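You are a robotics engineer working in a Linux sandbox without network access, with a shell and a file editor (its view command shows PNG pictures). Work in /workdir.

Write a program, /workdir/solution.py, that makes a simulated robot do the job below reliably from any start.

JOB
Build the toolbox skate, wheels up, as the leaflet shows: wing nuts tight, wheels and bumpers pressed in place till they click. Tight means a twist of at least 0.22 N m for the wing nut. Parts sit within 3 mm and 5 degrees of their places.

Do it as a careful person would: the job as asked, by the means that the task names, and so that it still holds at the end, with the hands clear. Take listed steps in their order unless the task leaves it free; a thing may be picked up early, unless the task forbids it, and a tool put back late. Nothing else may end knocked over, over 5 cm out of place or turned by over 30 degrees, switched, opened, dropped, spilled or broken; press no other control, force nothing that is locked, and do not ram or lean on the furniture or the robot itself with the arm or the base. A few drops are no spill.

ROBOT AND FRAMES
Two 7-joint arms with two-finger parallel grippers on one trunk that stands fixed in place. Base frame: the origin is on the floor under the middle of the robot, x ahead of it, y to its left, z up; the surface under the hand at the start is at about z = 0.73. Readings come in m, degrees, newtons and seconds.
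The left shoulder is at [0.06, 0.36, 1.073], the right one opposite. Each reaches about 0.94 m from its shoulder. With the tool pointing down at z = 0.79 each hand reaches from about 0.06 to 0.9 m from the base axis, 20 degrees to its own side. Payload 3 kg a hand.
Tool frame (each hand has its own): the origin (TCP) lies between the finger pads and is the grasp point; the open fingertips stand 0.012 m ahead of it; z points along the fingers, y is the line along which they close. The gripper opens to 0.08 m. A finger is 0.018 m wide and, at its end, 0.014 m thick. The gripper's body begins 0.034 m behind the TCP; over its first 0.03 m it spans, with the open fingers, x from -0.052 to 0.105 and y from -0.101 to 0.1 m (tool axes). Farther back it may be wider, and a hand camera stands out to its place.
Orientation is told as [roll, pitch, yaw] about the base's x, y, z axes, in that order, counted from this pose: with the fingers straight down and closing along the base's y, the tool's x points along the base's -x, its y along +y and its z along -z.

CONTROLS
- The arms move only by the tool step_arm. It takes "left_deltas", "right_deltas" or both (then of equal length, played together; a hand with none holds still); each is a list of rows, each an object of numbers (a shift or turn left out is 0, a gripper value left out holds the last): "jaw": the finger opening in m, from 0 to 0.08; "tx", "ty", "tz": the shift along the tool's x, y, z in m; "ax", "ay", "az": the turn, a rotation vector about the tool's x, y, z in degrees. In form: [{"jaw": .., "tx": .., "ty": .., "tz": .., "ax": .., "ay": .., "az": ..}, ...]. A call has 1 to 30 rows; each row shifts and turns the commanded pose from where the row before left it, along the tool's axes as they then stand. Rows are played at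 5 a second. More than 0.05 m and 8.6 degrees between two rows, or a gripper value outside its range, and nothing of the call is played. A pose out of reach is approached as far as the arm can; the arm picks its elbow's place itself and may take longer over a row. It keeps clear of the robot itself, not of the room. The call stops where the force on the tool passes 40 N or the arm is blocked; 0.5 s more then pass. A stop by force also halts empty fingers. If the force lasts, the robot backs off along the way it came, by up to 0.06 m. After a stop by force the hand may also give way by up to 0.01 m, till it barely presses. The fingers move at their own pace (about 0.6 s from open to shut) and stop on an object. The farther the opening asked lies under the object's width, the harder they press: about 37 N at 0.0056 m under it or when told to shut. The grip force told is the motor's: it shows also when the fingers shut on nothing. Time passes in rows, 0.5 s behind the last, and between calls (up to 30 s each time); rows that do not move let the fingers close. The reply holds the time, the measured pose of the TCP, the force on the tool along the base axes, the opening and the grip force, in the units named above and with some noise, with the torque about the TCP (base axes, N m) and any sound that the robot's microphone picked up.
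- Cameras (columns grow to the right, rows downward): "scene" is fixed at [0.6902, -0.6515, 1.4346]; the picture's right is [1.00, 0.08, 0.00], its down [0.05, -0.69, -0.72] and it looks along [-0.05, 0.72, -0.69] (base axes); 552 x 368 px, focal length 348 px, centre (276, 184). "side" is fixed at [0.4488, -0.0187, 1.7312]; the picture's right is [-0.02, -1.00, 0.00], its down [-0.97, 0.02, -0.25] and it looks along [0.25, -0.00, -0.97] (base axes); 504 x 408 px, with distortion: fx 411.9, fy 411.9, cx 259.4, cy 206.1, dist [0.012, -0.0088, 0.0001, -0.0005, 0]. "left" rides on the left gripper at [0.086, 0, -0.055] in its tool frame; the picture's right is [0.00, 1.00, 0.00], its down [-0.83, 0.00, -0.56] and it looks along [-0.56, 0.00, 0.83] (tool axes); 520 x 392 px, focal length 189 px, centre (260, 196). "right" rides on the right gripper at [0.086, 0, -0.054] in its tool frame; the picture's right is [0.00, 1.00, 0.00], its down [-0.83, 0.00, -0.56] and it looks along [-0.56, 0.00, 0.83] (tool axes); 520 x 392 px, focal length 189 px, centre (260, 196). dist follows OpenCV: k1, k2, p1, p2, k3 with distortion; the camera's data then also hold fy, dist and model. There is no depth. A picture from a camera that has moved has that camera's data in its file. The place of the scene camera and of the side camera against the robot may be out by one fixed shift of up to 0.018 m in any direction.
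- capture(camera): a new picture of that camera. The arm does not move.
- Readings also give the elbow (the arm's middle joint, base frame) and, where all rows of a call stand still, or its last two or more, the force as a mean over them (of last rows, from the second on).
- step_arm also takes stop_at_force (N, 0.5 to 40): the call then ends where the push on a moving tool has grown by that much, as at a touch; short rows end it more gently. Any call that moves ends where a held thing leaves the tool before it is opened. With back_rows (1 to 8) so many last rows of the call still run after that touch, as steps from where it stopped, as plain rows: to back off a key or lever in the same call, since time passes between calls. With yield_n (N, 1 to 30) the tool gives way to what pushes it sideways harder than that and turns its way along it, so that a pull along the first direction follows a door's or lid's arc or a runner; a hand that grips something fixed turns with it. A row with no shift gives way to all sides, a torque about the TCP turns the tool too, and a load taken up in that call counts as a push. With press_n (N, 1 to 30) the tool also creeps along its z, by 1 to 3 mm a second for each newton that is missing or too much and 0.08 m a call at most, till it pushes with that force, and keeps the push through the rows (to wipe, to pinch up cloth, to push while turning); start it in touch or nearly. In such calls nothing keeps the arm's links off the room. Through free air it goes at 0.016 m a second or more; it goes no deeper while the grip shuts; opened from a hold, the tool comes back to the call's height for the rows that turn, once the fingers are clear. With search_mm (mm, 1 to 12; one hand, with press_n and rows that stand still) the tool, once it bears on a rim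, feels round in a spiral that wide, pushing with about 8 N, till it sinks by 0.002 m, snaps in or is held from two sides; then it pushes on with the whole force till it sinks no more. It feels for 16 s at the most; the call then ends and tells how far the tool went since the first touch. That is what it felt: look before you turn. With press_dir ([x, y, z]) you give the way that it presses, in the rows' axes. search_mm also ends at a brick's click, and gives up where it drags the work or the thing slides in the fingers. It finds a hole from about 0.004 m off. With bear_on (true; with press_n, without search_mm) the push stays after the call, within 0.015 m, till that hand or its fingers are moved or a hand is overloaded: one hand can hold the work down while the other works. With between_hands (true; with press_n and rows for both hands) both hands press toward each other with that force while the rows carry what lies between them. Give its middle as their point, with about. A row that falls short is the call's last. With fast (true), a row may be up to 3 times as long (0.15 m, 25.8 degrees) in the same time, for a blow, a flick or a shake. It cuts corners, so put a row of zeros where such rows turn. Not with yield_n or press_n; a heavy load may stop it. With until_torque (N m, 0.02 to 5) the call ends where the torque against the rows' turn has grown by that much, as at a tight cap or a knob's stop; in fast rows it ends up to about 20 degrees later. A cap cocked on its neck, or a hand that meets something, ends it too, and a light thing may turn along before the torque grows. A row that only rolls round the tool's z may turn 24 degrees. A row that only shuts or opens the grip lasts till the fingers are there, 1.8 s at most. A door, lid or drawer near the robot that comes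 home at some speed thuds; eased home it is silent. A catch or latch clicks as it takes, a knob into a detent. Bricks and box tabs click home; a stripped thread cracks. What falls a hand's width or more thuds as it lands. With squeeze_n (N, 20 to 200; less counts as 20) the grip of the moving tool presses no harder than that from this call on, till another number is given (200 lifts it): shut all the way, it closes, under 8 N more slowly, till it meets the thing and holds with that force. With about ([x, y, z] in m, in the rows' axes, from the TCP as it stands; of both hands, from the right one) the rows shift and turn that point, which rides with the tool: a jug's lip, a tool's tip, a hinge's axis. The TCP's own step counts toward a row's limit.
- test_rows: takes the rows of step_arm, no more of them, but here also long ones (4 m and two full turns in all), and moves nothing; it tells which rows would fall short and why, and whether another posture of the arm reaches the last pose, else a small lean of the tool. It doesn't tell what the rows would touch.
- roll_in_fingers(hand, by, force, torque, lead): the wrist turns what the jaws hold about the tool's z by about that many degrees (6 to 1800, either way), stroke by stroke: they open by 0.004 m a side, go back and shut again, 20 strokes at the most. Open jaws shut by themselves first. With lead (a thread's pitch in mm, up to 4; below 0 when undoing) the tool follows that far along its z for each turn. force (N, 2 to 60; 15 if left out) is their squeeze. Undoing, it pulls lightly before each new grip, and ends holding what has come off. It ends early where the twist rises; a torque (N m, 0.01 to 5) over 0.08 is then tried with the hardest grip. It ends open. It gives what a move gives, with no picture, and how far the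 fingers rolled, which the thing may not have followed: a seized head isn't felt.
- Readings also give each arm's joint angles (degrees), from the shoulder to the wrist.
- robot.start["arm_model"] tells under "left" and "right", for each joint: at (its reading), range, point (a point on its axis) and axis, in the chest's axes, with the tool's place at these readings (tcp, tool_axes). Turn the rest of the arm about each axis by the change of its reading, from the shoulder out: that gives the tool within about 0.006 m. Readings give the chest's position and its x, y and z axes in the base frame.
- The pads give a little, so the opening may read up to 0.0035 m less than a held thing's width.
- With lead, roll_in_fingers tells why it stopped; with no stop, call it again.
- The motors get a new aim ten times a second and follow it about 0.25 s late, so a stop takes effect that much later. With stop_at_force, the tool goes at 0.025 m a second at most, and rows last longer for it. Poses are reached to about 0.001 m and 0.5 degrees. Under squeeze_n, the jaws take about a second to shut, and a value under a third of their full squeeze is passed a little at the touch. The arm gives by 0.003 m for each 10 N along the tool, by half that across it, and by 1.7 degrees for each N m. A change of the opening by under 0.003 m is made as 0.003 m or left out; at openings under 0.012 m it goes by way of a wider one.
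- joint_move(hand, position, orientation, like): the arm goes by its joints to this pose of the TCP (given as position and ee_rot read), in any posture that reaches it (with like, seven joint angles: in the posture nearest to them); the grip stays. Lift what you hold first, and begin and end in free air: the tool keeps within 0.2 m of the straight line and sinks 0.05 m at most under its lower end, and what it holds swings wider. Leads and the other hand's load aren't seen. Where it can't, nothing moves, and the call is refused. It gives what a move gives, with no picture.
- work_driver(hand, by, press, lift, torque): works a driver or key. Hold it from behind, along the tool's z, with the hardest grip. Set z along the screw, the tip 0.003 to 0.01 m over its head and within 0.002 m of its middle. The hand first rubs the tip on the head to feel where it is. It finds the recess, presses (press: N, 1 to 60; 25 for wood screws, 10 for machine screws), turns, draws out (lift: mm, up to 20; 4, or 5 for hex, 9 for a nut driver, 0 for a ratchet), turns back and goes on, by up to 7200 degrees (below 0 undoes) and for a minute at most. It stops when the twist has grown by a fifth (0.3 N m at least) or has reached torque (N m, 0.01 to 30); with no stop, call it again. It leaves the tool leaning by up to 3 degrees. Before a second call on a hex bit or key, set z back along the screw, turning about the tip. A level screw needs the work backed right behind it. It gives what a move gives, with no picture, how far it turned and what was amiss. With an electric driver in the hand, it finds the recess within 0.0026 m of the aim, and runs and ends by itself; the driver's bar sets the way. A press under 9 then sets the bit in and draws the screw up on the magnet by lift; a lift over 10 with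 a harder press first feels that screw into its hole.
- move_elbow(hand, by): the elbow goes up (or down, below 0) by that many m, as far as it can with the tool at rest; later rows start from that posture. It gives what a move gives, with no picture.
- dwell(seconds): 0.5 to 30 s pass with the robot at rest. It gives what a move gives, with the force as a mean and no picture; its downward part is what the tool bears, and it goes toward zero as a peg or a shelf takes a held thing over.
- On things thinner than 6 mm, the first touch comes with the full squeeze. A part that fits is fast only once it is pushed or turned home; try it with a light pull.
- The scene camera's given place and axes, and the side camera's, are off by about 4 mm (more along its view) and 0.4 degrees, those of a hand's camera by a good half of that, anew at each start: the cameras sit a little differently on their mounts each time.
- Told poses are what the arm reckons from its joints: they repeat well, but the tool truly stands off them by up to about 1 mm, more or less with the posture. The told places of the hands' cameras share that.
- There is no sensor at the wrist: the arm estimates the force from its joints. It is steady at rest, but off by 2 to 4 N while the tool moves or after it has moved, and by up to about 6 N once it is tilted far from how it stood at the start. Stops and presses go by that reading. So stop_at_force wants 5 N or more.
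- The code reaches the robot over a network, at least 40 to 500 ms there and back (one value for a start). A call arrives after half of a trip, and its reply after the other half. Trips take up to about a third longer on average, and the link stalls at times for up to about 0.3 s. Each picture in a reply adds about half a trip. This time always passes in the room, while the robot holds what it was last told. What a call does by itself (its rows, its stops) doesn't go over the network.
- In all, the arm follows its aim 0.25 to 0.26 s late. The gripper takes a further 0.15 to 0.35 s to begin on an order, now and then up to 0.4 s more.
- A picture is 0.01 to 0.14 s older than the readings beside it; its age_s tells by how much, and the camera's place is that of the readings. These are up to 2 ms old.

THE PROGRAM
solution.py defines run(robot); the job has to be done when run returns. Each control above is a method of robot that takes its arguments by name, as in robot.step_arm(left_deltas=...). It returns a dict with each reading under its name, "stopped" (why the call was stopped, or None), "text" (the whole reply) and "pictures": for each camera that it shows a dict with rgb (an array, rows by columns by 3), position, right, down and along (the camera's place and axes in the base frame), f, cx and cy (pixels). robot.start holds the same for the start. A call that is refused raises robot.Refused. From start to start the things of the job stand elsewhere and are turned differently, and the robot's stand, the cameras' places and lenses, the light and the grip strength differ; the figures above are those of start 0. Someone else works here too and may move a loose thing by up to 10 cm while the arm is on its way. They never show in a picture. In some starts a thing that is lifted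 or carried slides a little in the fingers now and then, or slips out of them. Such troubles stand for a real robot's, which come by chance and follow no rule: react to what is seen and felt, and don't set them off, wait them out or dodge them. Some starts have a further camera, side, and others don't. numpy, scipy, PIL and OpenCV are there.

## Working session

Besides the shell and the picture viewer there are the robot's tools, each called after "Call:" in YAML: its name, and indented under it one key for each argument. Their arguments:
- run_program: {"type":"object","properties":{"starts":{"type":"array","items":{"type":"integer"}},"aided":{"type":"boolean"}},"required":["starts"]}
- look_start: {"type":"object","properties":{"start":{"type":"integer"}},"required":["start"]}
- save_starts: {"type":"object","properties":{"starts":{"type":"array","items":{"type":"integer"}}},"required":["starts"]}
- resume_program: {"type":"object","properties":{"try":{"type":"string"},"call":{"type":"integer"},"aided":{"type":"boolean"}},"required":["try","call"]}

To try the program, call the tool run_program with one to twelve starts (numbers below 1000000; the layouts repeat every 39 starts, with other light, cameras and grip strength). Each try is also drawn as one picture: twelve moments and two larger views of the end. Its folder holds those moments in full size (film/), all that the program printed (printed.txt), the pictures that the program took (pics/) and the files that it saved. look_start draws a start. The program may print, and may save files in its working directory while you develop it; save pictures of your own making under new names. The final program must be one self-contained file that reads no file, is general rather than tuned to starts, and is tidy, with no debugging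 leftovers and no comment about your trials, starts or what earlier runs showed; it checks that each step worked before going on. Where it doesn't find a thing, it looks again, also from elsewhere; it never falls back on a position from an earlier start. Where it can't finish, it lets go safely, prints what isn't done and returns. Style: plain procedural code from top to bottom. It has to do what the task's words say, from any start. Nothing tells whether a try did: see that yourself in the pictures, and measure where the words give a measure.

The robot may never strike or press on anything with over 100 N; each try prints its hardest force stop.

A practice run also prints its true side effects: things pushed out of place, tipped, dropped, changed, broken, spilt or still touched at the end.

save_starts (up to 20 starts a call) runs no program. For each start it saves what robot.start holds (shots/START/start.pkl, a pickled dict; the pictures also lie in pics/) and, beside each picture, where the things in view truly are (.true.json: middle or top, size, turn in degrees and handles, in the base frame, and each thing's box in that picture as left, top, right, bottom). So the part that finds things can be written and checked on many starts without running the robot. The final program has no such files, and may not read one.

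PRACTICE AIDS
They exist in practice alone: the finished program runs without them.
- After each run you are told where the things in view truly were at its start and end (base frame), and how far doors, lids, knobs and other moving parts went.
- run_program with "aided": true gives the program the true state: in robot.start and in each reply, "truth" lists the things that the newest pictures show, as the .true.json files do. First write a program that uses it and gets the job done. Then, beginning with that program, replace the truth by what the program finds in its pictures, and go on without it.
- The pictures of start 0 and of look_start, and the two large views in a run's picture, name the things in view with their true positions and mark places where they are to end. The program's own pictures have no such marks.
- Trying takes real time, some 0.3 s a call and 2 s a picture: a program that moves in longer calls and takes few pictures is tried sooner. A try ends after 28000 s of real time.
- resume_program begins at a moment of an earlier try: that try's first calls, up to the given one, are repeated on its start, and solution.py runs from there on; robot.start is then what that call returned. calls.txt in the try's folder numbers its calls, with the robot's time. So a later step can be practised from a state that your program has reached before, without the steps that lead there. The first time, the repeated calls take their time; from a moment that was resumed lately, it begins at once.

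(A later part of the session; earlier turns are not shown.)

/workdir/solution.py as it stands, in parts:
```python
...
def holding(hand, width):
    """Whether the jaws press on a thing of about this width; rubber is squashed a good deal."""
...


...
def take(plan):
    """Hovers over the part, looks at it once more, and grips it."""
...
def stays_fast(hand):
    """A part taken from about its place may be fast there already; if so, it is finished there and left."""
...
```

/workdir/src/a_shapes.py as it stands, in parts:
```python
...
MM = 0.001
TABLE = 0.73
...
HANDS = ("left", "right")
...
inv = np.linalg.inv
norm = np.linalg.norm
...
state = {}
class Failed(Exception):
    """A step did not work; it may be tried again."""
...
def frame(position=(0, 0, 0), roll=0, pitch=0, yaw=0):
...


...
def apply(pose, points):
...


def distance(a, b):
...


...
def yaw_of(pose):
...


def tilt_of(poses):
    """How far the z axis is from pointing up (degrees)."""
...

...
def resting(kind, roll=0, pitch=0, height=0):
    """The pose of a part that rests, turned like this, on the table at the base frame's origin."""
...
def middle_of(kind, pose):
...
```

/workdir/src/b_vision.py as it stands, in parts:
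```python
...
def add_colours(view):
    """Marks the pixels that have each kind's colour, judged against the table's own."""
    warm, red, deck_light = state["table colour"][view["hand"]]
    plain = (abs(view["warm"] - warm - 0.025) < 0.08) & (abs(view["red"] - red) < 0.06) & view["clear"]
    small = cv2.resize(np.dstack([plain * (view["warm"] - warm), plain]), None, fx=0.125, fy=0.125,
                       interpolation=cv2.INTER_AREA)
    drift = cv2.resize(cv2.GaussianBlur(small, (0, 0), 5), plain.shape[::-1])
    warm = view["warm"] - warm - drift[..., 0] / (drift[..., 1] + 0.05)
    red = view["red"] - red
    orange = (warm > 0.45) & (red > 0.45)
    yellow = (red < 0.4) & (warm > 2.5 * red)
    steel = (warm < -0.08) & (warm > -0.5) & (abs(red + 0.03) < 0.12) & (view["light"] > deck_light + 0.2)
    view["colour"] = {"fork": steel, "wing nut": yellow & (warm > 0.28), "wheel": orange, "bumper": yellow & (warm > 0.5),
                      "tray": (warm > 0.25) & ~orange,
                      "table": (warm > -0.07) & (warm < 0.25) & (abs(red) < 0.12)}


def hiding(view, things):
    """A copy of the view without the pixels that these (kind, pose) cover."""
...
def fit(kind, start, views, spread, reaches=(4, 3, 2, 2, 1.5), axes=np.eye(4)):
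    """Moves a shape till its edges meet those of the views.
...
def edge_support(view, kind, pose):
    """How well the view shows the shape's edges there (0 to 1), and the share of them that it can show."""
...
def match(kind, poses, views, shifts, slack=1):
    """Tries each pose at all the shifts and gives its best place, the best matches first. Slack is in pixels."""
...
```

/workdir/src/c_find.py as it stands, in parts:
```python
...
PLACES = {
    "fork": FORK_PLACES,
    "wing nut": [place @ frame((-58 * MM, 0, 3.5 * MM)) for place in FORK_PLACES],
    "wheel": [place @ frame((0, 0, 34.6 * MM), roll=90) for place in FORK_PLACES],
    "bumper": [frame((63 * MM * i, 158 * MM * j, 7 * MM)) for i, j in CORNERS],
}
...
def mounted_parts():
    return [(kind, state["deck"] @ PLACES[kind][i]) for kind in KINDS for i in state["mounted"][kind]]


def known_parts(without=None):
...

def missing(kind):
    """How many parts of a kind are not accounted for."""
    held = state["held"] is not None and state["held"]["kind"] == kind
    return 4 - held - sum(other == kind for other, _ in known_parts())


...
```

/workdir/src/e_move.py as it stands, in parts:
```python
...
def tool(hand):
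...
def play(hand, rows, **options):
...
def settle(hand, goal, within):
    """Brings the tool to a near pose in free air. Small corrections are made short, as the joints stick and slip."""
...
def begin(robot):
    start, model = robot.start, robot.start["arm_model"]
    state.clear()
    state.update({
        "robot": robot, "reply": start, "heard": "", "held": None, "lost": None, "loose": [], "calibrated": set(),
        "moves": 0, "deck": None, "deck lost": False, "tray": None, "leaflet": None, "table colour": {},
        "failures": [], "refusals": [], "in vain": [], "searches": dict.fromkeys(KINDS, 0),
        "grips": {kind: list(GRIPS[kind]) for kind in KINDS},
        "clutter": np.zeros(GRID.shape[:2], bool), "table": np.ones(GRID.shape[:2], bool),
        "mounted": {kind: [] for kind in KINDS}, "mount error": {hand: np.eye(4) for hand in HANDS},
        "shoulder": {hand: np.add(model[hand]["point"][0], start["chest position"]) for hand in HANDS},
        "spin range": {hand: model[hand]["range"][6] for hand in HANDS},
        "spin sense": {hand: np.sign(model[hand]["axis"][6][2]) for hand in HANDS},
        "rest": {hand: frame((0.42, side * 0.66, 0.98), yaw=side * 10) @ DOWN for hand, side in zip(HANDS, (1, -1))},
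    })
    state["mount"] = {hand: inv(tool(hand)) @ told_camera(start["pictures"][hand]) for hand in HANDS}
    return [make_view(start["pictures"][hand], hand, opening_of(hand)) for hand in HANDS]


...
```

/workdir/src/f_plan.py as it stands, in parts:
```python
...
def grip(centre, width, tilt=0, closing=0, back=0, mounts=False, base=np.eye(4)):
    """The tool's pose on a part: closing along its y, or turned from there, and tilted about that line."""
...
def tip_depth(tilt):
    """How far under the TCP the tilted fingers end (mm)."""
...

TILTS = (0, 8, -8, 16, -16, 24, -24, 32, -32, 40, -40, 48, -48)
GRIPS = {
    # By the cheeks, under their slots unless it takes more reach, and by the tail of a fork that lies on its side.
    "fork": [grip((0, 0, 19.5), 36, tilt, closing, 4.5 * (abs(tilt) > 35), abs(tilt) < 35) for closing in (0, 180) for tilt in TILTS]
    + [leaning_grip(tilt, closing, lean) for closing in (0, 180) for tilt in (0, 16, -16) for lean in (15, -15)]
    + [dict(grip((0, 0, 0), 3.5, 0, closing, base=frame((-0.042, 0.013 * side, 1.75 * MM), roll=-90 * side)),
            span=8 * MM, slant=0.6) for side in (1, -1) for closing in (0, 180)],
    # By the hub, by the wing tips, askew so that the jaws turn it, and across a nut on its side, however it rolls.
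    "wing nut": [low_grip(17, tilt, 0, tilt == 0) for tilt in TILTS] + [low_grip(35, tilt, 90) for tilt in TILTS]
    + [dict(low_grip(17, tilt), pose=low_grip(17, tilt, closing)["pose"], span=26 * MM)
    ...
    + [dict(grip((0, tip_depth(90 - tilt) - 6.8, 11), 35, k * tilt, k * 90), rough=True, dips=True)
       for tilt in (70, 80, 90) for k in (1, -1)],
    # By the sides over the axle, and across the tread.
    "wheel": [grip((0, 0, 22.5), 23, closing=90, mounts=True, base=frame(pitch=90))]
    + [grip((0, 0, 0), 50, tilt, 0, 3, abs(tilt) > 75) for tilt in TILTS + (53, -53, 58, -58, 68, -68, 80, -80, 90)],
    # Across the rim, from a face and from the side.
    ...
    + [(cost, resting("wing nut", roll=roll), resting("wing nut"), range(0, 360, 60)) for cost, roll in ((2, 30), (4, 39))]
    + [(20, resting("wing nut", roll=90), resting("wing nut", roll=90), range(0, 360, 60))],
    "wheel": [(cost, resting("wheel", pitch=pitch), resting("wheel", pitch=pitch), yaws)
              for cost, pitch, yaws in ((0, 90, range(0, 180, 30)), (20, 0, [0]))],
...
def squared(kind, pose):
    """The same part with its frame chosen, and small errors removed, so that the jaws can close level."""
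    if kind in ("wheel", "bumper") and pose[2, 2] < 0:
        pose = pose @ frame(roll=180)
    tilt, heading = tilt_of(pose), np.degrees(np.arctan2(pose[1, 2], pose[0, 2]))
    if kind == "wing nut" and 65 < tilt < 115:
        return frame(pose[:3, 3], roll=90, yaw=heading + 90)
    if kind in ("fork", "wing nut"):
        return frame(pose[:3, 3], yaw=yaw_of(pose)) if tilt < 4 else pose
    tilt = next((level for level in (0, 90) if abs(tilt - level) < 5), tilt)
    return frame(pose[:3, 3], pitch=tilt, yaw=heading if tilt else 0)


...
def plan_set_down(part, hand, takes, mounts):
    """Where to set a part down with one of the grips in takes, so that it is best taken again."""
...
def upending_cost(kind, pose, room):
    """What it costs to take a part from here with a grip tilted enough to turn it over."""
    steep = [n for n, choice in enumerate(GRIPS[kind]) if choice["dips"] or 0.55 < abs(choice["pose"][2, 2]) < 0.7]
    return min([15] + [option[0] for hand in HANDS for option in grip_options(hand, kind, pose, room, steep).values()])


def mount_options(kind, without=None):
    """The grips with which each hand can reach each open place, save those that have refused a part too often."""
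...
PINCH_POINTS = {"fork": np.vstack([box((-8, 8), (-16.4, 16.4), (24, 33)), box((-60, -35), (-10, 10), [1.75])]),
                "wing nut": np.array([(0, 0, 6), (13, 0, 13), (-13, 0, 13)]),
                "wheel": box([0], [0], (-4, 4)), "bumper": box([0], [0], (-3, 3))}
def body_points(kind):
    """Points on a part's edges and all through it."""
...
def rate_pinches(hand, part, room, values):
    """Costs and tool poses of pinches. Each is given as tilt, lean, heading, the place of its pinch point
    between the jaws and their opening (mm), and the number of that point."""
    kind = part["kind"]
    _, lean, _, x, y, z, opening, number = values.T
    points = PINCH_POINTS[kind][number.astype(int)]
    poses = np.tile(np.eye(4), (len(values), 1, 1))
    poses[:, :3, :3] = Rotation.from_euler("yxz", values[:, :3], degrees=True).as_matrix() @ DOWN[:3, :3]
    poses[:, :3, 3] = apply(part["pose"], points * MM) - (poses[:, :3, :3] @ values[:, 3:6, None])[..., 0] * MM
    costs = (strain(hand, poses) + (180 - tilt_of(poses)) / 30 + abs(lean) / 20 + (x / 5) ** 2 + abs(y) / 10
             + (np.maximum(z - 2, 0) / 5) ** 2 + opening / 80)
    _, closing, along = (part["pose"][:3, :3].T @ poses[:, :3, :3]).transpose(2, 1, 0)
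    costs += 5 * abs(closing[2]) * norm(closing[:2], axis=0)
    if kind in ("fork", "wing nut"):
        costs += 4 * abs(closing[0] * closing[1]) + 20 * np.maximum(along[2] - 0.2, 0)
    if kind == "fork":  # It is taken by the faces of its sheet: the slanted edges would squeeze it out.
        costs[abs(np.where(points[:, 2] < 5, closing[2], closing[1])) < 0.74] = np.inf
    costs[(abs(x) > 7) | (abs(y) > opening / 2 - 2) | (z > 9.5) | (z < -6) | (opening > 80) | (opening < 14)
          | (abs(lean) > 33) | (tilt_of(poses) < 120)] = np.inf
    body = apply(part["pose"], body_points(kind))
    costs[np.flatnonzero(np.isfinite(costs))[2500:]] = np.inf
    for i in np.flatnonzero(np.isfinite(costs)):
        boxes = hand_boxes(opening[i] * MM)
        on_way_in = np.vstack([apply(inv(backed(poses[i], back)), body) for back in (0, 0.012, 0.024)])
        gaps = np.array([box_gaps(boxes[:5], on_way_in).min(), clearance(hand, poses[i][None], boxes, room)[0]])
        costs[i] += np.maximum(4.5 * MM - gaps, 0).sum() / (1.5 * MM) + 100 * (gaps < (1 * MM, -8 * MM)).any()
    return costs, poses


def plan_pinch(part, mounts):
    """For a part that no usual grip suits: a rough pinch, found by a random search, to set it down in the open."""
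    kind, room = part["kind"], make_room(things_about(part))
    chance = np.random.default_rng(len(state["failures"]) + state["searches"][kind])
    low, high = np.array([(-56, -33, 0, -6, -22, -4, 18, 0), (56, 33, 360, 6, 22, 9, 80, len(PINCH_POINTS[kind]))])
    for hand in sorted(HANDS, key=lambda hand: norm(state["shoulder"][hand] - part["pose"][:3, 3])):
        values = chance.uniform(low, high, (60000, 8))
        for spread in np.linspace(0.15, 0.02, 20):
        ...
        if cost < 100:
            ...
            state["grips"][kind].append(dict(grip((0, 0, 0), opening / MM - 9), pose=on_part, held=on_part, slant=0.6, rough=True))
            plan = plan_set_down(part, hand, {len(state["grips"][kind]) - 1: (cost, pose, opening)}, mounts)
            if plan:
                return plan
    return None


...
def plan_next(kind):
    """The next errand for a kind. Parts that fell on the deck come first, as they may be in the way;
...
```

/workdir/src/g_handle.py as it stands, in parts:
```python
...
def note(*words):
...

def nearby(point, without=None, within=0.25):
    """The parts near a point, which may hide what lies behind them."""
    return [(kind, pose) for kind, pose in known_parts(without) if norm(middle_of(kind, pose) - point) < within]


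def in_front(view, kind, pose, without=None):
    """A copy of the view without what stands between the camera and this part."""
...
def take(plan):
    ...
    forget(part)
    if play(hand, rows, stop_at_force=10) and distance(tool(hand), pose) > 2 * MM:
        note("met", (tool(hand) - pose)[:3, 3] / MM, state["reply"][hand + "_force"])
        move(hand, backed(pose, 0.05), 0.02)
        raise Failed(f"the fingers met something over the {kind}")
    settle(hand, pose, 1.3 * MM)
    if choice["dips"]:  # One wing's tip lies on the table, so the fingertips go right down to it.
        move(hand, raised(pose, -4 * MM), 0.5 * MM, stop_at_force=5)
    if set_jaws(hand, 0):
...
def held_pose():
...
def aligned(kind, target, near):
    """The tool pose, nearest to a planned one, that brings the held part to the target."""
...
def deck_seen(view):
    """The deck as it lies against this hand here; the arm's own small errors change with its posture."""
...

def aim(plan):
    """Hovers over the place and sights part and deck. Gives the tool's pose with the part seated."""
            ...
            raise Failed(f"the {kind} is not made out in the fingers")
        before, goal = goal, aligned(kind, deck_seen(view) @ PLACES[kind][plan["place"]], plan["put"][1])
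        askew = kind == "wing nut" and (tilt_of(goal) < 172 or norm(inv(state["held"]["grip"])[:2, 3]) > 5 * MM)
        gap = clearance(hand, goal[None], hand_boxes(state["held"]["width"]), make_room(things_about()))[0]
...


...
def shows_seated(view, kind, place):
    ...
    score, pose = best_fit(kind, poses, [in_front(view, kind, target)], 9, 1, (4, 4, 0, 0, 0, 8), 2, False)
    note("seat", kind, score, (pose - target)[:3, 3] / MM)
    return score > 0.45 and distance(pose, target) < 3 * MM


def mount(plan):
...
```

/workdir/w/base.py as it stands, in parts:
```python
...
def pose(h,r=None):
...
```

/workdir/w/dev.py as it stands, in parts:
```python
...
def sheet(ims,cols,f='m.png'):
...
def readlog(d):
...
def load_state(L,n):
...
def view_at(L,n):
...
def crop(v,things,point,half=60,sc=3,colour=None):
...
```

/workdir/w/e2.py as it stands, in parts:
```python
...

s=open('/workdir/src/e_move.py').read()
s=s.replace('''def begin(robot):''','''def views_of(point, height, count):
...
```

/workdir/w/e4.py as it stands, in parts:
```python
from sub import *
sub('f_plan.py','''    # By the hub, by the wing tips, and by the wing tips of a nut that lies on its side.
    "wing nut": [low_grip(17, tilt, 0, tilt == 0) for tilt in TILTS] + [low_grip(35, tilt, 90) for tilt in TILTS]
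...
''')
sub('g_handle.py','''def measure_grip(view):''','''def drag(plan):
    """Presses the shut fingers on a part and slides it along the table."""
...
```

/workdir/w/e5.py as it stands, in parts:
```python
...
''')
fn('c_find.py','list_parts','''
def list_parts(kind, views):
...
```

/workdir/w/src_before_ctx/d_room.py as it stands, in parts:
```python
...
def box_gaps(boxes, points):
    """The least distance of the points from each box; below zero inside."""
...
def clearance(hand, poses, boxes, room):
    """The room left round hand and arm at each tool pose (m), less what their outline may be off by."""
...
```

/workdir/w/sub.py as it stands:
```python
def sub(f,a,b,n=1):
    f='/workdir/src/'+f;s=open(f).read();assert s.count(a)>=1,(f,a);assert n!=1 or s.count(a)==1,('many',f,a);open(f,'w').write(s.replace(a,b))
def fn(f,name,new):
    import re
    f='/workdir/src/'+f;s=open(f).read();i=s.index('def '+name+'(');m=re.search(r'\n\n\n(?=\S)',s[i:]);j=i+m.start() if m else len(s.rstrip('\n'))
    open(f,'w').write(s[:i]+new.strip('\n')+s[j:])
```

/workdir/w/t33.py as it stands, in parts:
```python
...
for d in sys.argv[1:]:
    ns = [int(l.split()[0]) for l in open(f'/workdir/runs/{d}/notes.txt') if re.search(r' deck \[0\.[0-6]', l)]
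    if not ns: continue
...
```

```bash
cd /workdir; sed -n '/^def support/,/^def fit/p' src/b_vision.py | head -60; sed -n '/^def edge_support/,/^def /p' src/b_vision.py; sed -n '/^def hiding/,/^def /p' src/b_vision.py; cd w; cat > t55.py <<'E'
exec(open('dev.py').read())
import re
for d in sys.argv[1:]:
    L=readlog(d);lines=open(f'/workdir/runs/{d}/notes.txt').read().split('\n');o=[];cur=None
    for l in lines:
        w=l.split()
        if len(w)>3 and w[2]=='PLAN':
            m=re.match(r'(\d+) \d+s PLAN (.*) (left|right) (\w+) ',l);cur=(int(m[1]),m[2],m[3],m[4]) if m[2] in('wing nut','wheel') and m[4]!='None' else None
        if cur and len(w)>3 and w[2]=='deck' and w[3][0]=='[':
            load_state(L,cur[0]);v=view_at(L,int(w[0]));kind=cur[1];place=int(cur[3]);cur=None
            held=(kind,v['tool']@inv(GRIPS[kind][0]['held']))
            deck=fit('deck',state['deck'],[hiding(v,nearby(v['tool'][:3,3],within=.4)+[held])],(2,2,.4,.05,.05,.2))
            P=deck@PLACES['fork'][place];vv=hiding(in_front(v,'fork',P),[held])
            P2=fit('fork',P,[vv],(1,1,.3,.3,.3,1),(3,2,1.5))
            s=edge_support(vv,'fork',P2);o.append('%s%d %.2f/%.2f'%(kind[1],place,*s))
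    print(d,' '.join(o),flush=True)
E
python3 t55.py 043_start193 043_start176 043_start177 043_start179 040_start147 040_start161 > /tmp/a.txt & python3 t55.py 043_start181 043_start196 043_start198 040_start163 040_start168 040_start170 040_start172 040_start175; wait; cat /tmp/a.txt
```

```text
def support(kind, pose, views, coloured=True):
    """How surely the views show the shape there (0 to 1); zero if they show too little of the place."""
    total = weight = 0
    for view in views:
        edges, share = edge_support(view, kind, pose)
        if share > 0.25:
            total += share * edges * (np.sqrt(colour_support(view, kind, pose)) if coloured else 1)
            weight += share
    return total / weight if weight > 0.3 else 0.0


def patch(radius, step, plane=np.eye(3)[:2]):
    """Shifts that cover a square of a plane; its half width and their spacing are in mm."""
    ticks = np.arange(-radius, radius + 1e-6, step) * MM
    return box(ticks, ticks, [0])[:, :2] @ plane


def match(kind, poses, views, shifts, slack=1):
    """Tries each pose at all the shifts and gives its best place, the best matches first. Slack is in pixels."""
    images = [np.array([cv2.GaussianBlur(cv2.dilate(np.minimum(edge, 150) * view["clear"], disc(slack)), (0, 0), 0.8 * slack)
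                        for edge in view["edges"]]) for view in views]
    found = []
    for pose in poses:
        total, weight = np.zeros(len(shifts)), np.zeros(len(shifts))
        for view, image in zip(views, images):
            points, _, normals, weights = outline(view, kind, pose)
            some = slice(0, None, 1 + len(points) // (120 if slack == 1 else 60))
            to_camera, (height, width) = inv(camera(view)), view["clear"].shape
            x, y, z = (np.add.outer(shift, point, dtype=np.float32) for shift, point
                       in zip(to_camera[:3, :3] @ shifts.T, apply(to_camera @ pose, points[some]).T))
            scale = np.float32(view["f"]) / np.maximum(z, 0.005)
            column, row = (np.clip(at * scale + np.float32(centre + 0.5), 0, size - 1).astype(np.int32)
                           for at, centre, size in zip((x, y), view["centre"], (width, height)))
            pixel = row * width + column
            seen = view["clear"].take(pixel)
            weights = (weights[some] / (weights[some].sum() + 1e-9)).astype(np.float32)
            total += (image.take(pixel + direction_bins(normals[some]) * height * width) * seen) @ weights
            weight += seen @ weights
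        scores = total / (weight + 0.15 * len(views))
        found.append((scores.max(), shifted(pose, shifts[scores.argmax()])))
    return [pose for _, pose in sorted(found, key=lambda item: -item[0])]
def edge_support(view, kind, pose):
    """How well the view shows the shape's edges there (0 to 1), and the share of them that it can show."""
    _, pixels, normals, weights = outline(view, kind, pose)
    seen = pixel_values(view["clear"], pixels)
    if not seen.any():
        return 0.0, 0.0
    pixels, normals = pixels[seen], normals[seen]
    offsets, _ = nearest_edges(view, pixels, normals, 2)
    at = np.clip(np.rint(pixels + offsets[:, None] * normals).astype(int), 0, np.array(view["clear"].shape[::-1]) - 1)
    strength = view["edges"][direction_bins(normals), at[:, 1], at[:, 0]]
    support = np.minimum(strength / 100, 1) / (1 + (offsets / 1.1) ** 4)
    return np.average(support, weights=weights[seen] + 1e-9), weights[seen].sum() / (weights.sum() + 1e-9)


def colour_support(view, kind, pose):
def hiding(view, things):
    """A copy of the view without the pixels that these (kind, pose) cover."""
    solids = [corners for kind, pose in things for corners in solids_at(kind, pose)]
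    return dict(view, clear=view["clear"] & ~silhouette(view, solids, 2))


# ---------------------------------------------------------------- fitting outlines

def visible_edges(kind, eye):
043_start181 i3 0.75/0.97 i1 0.81/0.98 i2 0.86/0.95 i0 0.84/0.80 h0 0.78/0.64 h3 0.75/0.58 h1 0.43/0.69 h2 0.54/0.58
043_start196 i0 0.70/0.57 i3 0.75/0.92 i2 0.74/0.79 i1 0.70/0.95 h0 0.77/0.57 h3 0.75/0.60 h2 0.70/0.57 h1 0.69/0.59
043_start198 i1 0.74/0.97 i3 0.87/0.95 i2 0.78/0.78 i0 0.85/0.78 h2 0.78/0.57 h3 0.67/0.45 h0 0.81/0.58 h1 0.79/0.57
040_start163 i2 0.82/0.93 i1 0.78/0.97 i0 0.79/0.80 i3 0.74/0.92 h1 0.68/0.63 h2 0.75/0.67 h3 0.76/0.58 h0 0.74/0.62
040_start168 i3 0.79/0.92 i1 0.48/0.96 i2 0.82/0.86 i0 0.76/0.73 h0 0.76/0.57 h2 0.69/0.57 h3 0.66/0.58 h1 0.64/0.62
040_start170 i1 0.71/0.97 i0 0.66/0.79 i2 0.71/0.79 i3 0.70/0.97 h2 0.71/0.57 h0 0.79/0.59 h3 0.58/0.56 h1 0.58/0.60
040_start172 i0 0.79/0.67 i0 0.79/0.68 i1 0.40/0.92 i3 0.85/0.97 i2 0.85/0.92 h3 0.80/0.58 h1 0.72/0.60 h0 0.64/0.57 h2 0.74/0.50
040_start175 i3 0.65/0.92 i2 0.68/0.69 i1 0.67/0.92 i0 0.73/0.77 h1 0.60/0.59 h2 0.65/0.66 h0 0.67/0.57 h3 0.67/0.66
043_start193 i1 0.70/0.94 i2 0.79/0.92 i3 0.13/0.92 i0 0.71/0.74 h2 0.70/0.55 h0 0.68/0.56 h1 0.73/0.55 h3 0.13/0.60 h3 0.12/0.64 h3 0.13/0.55 h3 0.15/0.56 h3 0.13/0.60 h3 0.15/0.57 h3 0.14/0.56 h3 0.14/0.68
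043_start176 i2 0.83/0.79 i1 0.44/0.97 i3 0.83/0.96 i0 0.84/0.71 h3 0.80/0.58 h1 0.72/0.60 h2 0.81/0.75 h0 0.67/0.51
043_start177 i1 0.61/0.97 i0 0.65/0.66 i3 0.83/0.80 i2 0.35/0.98 h1 0.68/0.58 h2 0.73/0.56 h0 0.77/0.56 h3 0.65/0.51
043_start179 i1 0.62/0.96 i3 0.77/0.97 i0 0.60/0.69 i2 0.58/0.69 h2 0.67/0.51 h0 0.54/0.56 h3 0.61/0.64 h1 0.55/0.61
040_start147 i0 0.61/0.70 i2 0.80/0.92 i1 0.37/0.97 i3 0.81/0.96 h3 0.70/0.56 h1 0.61/0.62 h0 0.65/0.56 h2 0.70/0.50
040_start161 i1 0.27/0.97 i0 0.44/0.76 i2 0.43/0.91 i3 0.26/0.92 h0 0.53/0.57 h1 0.51/0.62 h3 0.59/0.57 h2 0.66/0.51
```

```bash
cd /workdir/src; cat > /tmp/e3.py <<'E'
from sub import *
sub('f_plan.py','''TILTS = (0, 8,''','''CAPSIZED = 126.6  # the roll at which a wing nut rests on its hub and both wings
TILTS = (0, 8,''')
sub('f_plan.py','''    # By the hub, by the wing tips, askew so that the jaws turn it, and across a nut on its side, however it rolls.
''','''    # By the hub, by the wing tips, askew so that the jaws turn it, and across a nut on its side or capsized.
''')
sub('f_plan.py','''       for tilt in (70, 80, 90) for k in (1, -1)],
''','''       for tilt in (70, 80, 90) for k in (1, -1)]
    + [dict(grip((0, -6, TABLE / MM + tip_depth(tilt) + 1.5), 35, -k * tilt, k * 90, base=inv(resting("wing nut", CAPSIZED))),
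            rough=True, dips=True) for tilt in (0, 10, 20) for k in (1, -1)],
''')
sub('f_plan.py','''    + [(20, resting("wing nut", roll=90), resting("wing nut", roll=90), range(0, 360, 60))],
''','''    + [(20 + height, resting("wing nut", roll=90, height=height), resting("wing nut", roll=90), range(0, 360, 60))
       for height in (0, 4)],
''')
sub('f_plan.py','''    if kind == "wing nut" and 65 < tilt < 115:
        return frame(pose[:3, 3], roll=90, yaw=heading + 90)
''','''    if kind == "wing nut" and 65 < tilt < 140:
        return frame(pose[:3, 3], roll=90 if tilt < 115 else CAPSIZED, yaw=heading + 90)
''')
sub('f_plan.py','''if choice["dips"] or 0.55 < abs(choice["pose"][2, 2]) < 0.7]''','''if -0.7 < choice["pose"][2, 2] < (0.1 if choice["dips"] else -0.55)]''')
sub('f_plan.py','''    body = apply(part["pose"], body_points(kind))
''','''    body = apply(part["pose"], body_points(kind))
    others = [apply(at, body_points(other)) for other, at in nearby(middle_of(kind, part["pose"]), part, 0.1)]
''')
sub('f_plan.py','''        costs[i] += np.maximum(4.5 * MM - gaps, 0).sum() / (1.5 * MM) + 100 * (gaps < (1 * MM, -8 * MM)).any()
''','''        caught = any((abs(apply(inv(poses[i]), other)) < np.array([9, opening[i] / 2, 10]) * MM).all(1).any() for other in others)
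        costs[i] += np.maximum(4.5 * MM - gaps, 0).sum() / (1.5 * MM) + 100 * (caught or (gaps < (1 * MM, -8 * MM)).any())
''')
sub('f_plan.py','''    for hand in sorted(HANDS, key=lambda hand: norm(state["shoulder"][hand] - part["pose"][:3, 3])):
        values''','''    plans = []
    for hand in HANDS:
        values''')
sub('f_plan.py','''            plan = plan_set_down(part, hand, {len(state["grips"][kind]) - 1: (cost, pose, opening)}, mounts)
            if plan:
                return plan
    return None
''','''            plans.append(plan_set_down(part, hand, {len(state["grips"][kind]) - 1: (cost, pose, opening)}, mounts))
    return min(filter(None, plans), key=lambda plan: plan["cost"], default=None)
''')
nb='''def nearby(point, without=None, within=0.25):
    """The parts near a point, which may hide what lies behind them."""
    return [(kind, pose) for kind, pose in known_parts(without) if norm(middle_of(kind, pose) - point) < within]


'''
sub('g_handle.py',nb,'')
sub('c_find.py','def missing(kind):',nb.replace('    """The parts near a point, which may hide what lies behind them."""\n','')+'def missing(kind):')
sub('g_handle.py','''    if play(hand, rows, stop_at_force=10) and distance(tool(hand), pose) > 2 * MM:
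''','''    if not play(hand, rows, stop_at_force=10):
        settle(hand, pose, 1.3 * MM)
    elif distance(tool(hand), pose) > (4 if choice["rough"] else 2) * MM:
''')
sub('g_handle.py','''    settle(hand, pose, 1.3 * MM)
    if choice["dips"]:  # One wing's tip lies on the table, so the fingertips go right down to it.
''','''    if choice["dips"] and not state["reply"]["stopped"]:  # A wing's tip lies on the table: go right down to it.
''')
sub('c_find.py','''    return [(kind, state["deck"] @ PLACES[kind][i]) for kind in KINDS for i in state["mounted"][kind]]
''','''    return [(kind, state["deck"] @ PLACES[kind][i] @ frame(yaw=state["wings"][i] * (kind == "wing nut")))
            for kind in KINDS for i in state["mounted"][kind]]
''')
sub('e_move.py','''"mounted": {kind: [] for kind in KINDS}, ''','''"mounted": {kind: [] for kind in KINDS}, "wings": [0] * 4,
        ''')
sub('g_handle.py','''    note("seat", kind, score, (pose - target)[:3, 3] / MM)
''','''    note("seat", kind, score, (pose - target)[:3, 3] / MM)
    if kind == "wing nut":
        state["wings"][place] = yaw_of(inv(target) @ pose)
''')
sub('g_handle.py','''def aim(plan):''','''def check_fork(view, deck, place):
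    """Makes sure, before its nut goes on, that a fork has not been lifted off its place."""
    target = deck @ PLACES["fork"][place]
    view = hiding(in_front(view, "fork", target), [("wing nut", held_pose())])
    score, share = edge_support(view, "fork", fit("fork", target, [view], (1.5, 1.5, 0.3, 0.3, 0.3, 1), (4, 3, 2, 1.5)))
    note("fork there", score, share)
    if share > 0.4 and score < 0.2:
        state["mounted"]["fork"].remove(place)
        raise Failed("a fork has left its place")


def aim(plan):''')
sub('g_handle.py','''        before, goal = goal, aligned(kind, deck_seen(view) @ PLACES[kind][plan["place"]], plan["put"][1])
''','''        deck = deck_seen(view)
        if kind == "wing nut" and (kind, plan["place"]) not in state["refusals"]:
            check_fork(view, deck, plan["place"])
        before, goal = goal, aligned(kind, deck @ PLACES[kind][plan["place"]], plan["put"][1])
''')
E
PYTHONPATH=/workdir/w python3 /tmp/e3.py; cd ../w; cat > t56.py <<'E'
exec(open('dev.py').read())
def show(p): return p and (round(p['cost'],1),p['hand'],p['grip'],p['place'],p['place'] is None and round(tilt_of(p['release'])),round(tilt_of(p['take'][1])),round(p['take'][2]*1000))
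which=sys.argv[1]
if which=='a':
  for run,n,kind in (('042_start181',315,'wing nut'),('043_start193',374,'wing nut'),('043_start193',399,'wing nut')):
    L=readlog(run);load_state(L,n);t=time.time();state['grips']={k:list(GRIPS[k]) for k in KINDS}
    print(run,show(plan_next(kind)),round(time.time()-t),flush=True)
  p=[p for p in state['loose'] if p['kind']==kind][-1]
  sheet([crop(view_at(L,e[0]),[(kind,p['pose'])],middle_of(kind,p['pose']),80,3) for e in L if e[1]=='capture' and 393<e[0]<=399],3)
else:
  L=readlog('042_start181');load_state(L,315);kind='wing nut';part=state['loose'][-1];state['grips']={k:list(GRIPS[k]) for k in KINDS}
  for roll in (127,90):
    for yaw in (0,90,200,300):
        part['pose']=frame((0.42,-0.03,0),yaw=yaw)@resting(kind,roll);t=time.time()
        print(roll,yaw,show(plan_next(kind)),round(time.time()-t),flush=True)
E
python3 t56.py a > /tmp/a.txt 2>&1 & python3 t56.py b; wait; cat /tmp/a.txt
```

```text
127 0 (np.float64(28.0), 'left', 89, None, 90, 170, 47) 1
127 90 (np.float64(27.8), 'left', 90, None, 90, 160, 47) 1
127 200 (np.float64(28.5), 'right', 91, None, 90, 160, 47) 1
127 300 (np.float64(28.4), 'left', 91, None, 90, 160, 47) 1
90 0 (np.float64(14.3), 'left', 81, None, 39, 160, 47) 3
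90 90 (np.float64(12.4), 'left', 80, None, 30, 160, 47) 2
90 200 (np.float64(14.8), 'right', 81, None, 39, 160, 47) 2
90 300 (np.float64(14.7), 'left', 81, None, 39, 160, 47) 3
042_start181 (np.float64(26.9), 'left', 89, None, 90, 170, 47) 1
043_start193 (np.float64(32.7), 'left', 92, None, 90, 166, 70) 73
043_start193 (np.float64(2.8), 'left', 0, 0, False, 180, 29) 75
```

View /workdir/w/m.png

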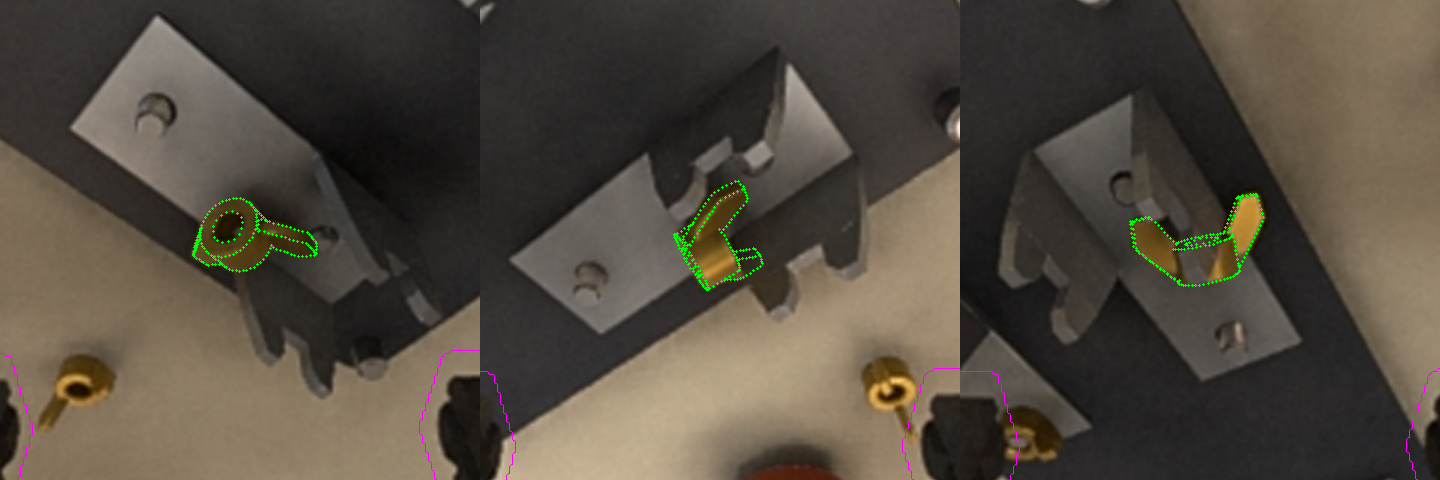

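```bash
cd /workdir/src; cat > /tmp/e4.py <<'E'
from sub import *
sub('f_plan.py','''    others = [apply(at, body_points(other)) for other, at in nearby(middle_of(kind, part["pose"]), part, 0.1)]
''','''    others = np.vstack([np.zeros((0, 3))] + [apply(at, body_points(other))
                                             for other, at in nearby(middle_of(kind, part["pose"]), part, 0.07)])
''')
sub('f_plan.py','''        gaps = np.array([box_gaps(boxes[:5], on_way_in).min(), clearance(hand, poses[i][None], boxes, room)[0]])
        caught = any((abs(apply(inv(poses[i]), other)) < np.array([9, opening[i] / 2, 10]) * MM).all(1).any() for other in others)
        costs[i] += np.maximum(4.5 * MM - gaps, 0).sum() / (1.5 * MM) + 100 * (caught or (gaps < (1 * MM, -8 * MM)).any())
''','''        between = np.array([[(-9, 9), (-opening[i] / 2, opening[i] / 2), (-9, 12)]]) * MM
        gaps = np.array([box_gaps(boxes[:5], on_way_in).min(), clearance(hand, poses[i][None], boxes, room)[0],
                         box_gaps(between, apply(inv(poses[i]), others))[0]])
        costs[i] += np.maximum(4.5 * MM - gaps, 0).sum() / (1.5 * MM) + 100 * (gaps < (1 * MM, -8 * MM, -1 * MM)).any()
''')
sub('f_plan.py','''np.array([(0, 0, 6), (13, 0, 13), (-13, 0, 13)]),''','''np.array([(0, 0, 6), (13, 0, 13), (-13, 0, 13), (16, 0, 15), (-16, 0, 15)]),''')
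E
PYTHONPATH=/workdir/w python3 /tmp/e4.py; cd ../w; cat > t57.py <<'E'
exec(open('dev.py').read())
L=readlog('043_start193');n=int(sys.argv[1]);load_state(L,n);kind='wing nut';state['grips']={k:list(GRIPS[k]) for k in KINDS}
part=[p for p in state['loose'] if p['kind']==kind][-1]
print(np.round((inv(state['deck']@PLACES['fork'][3])@part['pose']),3))
_r=rate_pinches;last={}
def rate_pinches(hand,part,room,values):
    c,p=_r(hand,part,room,values);last[hand]=(c.min(),values[c.argmin()].round(1));return c,p
t=time.time();p=plan_pinch(part,mount_options(kind));print(last,p and (p['cost'],p['hand']),time.time()-t)
E
python3 t57.py 374 > /tmp/a.txt & python3 t57.py 399; wait; cat /tmp/a.txt
```

```text
[[-0.429 -0.229  0.874 -0.03 ]
 [-0.833  0.475 -0.285 -0.008]
 [-0.35  -0.85  -0.394  0.016]
 [ 0.     0.     0.     1.   ]]
{'left': (np.float64(6.228009246072015), array([ -0.8,  10.5, 356.2,   0.5,   0.1,   9.4,  69.2,   4.3])), 'right': (np.float64(6.7646331557384745), array([  0.7,   8.2, 356.1,   0. ,   0.1,   7.9,  54.8,   4.7]))} (np.float64(32.55906653953315), 'right') 76.51466417312622
[[ 0.447  0.544  0.711 -0.042]
 [ 0.894 -0.293 -0.338 -0.002]
 [ 0.025  0.786 -0.617  0.017]
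 [ 0.     0.     0.     1.   ]]
{'left': (np.float64(7.693236279078392), array([ 15.8,  -0.1, 247.4,  -4.6,  -0.5,   7.6,  76.9,   0.4])), 'right': (np.float64(9.39203595018228), array([ 17.1,  -1. , 253.3,  -2.8,  -1. ,   8.6,  65.5,   0.2]))} (np.float64(33.297399078855165), 'left') 72.5578625202179
```

```bash
cd /workdir/src; cat > /tmp/e5.py <<'E'
from sub import *
fn('h_run.py','run_errand','''
def run_errand(plan):
    """Takes a part and mounts it or sets it down. A failure is held against its grip and its place."""
    hand, place, kind, held = plan["hand"], plan["place"], plan["part"]["kind"], None
    note("PLAN", kind, hand, place, plan["grip"], plan["cost"], middle_of(kind, plan["part"]["pose"]))
    try:
        take(plan)
        held = state["held"]
        if not stays_fast(hand):
            (set_down if place is None else mount)(plan)
    except Failed:
        state["failures"].append((kind, middle_of(kind, plan["part"]["pose"]), (hand, plan["grip"])))
        if held and place is not None and (not state["held"] or holding(hand, held["width"])):
            state["refusals"].append((kind, place))
            if missing(kind):  # One that was lost may lie there.
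                state["lost"] = (kind, (state["deck"] @ PLACES[kind][place])[:3, 3])
        raise
''')
E
PYTHONPATH=/workdir/w python3 /tmp/e5.py; cd /workdir; w/build.sh w/logger.py w/tail.py w/x6.py; python3 -m pyflakes solution.py 2>&1 | head
```

```text
2164 solution.py
python3.13: No module named pyflakes
```

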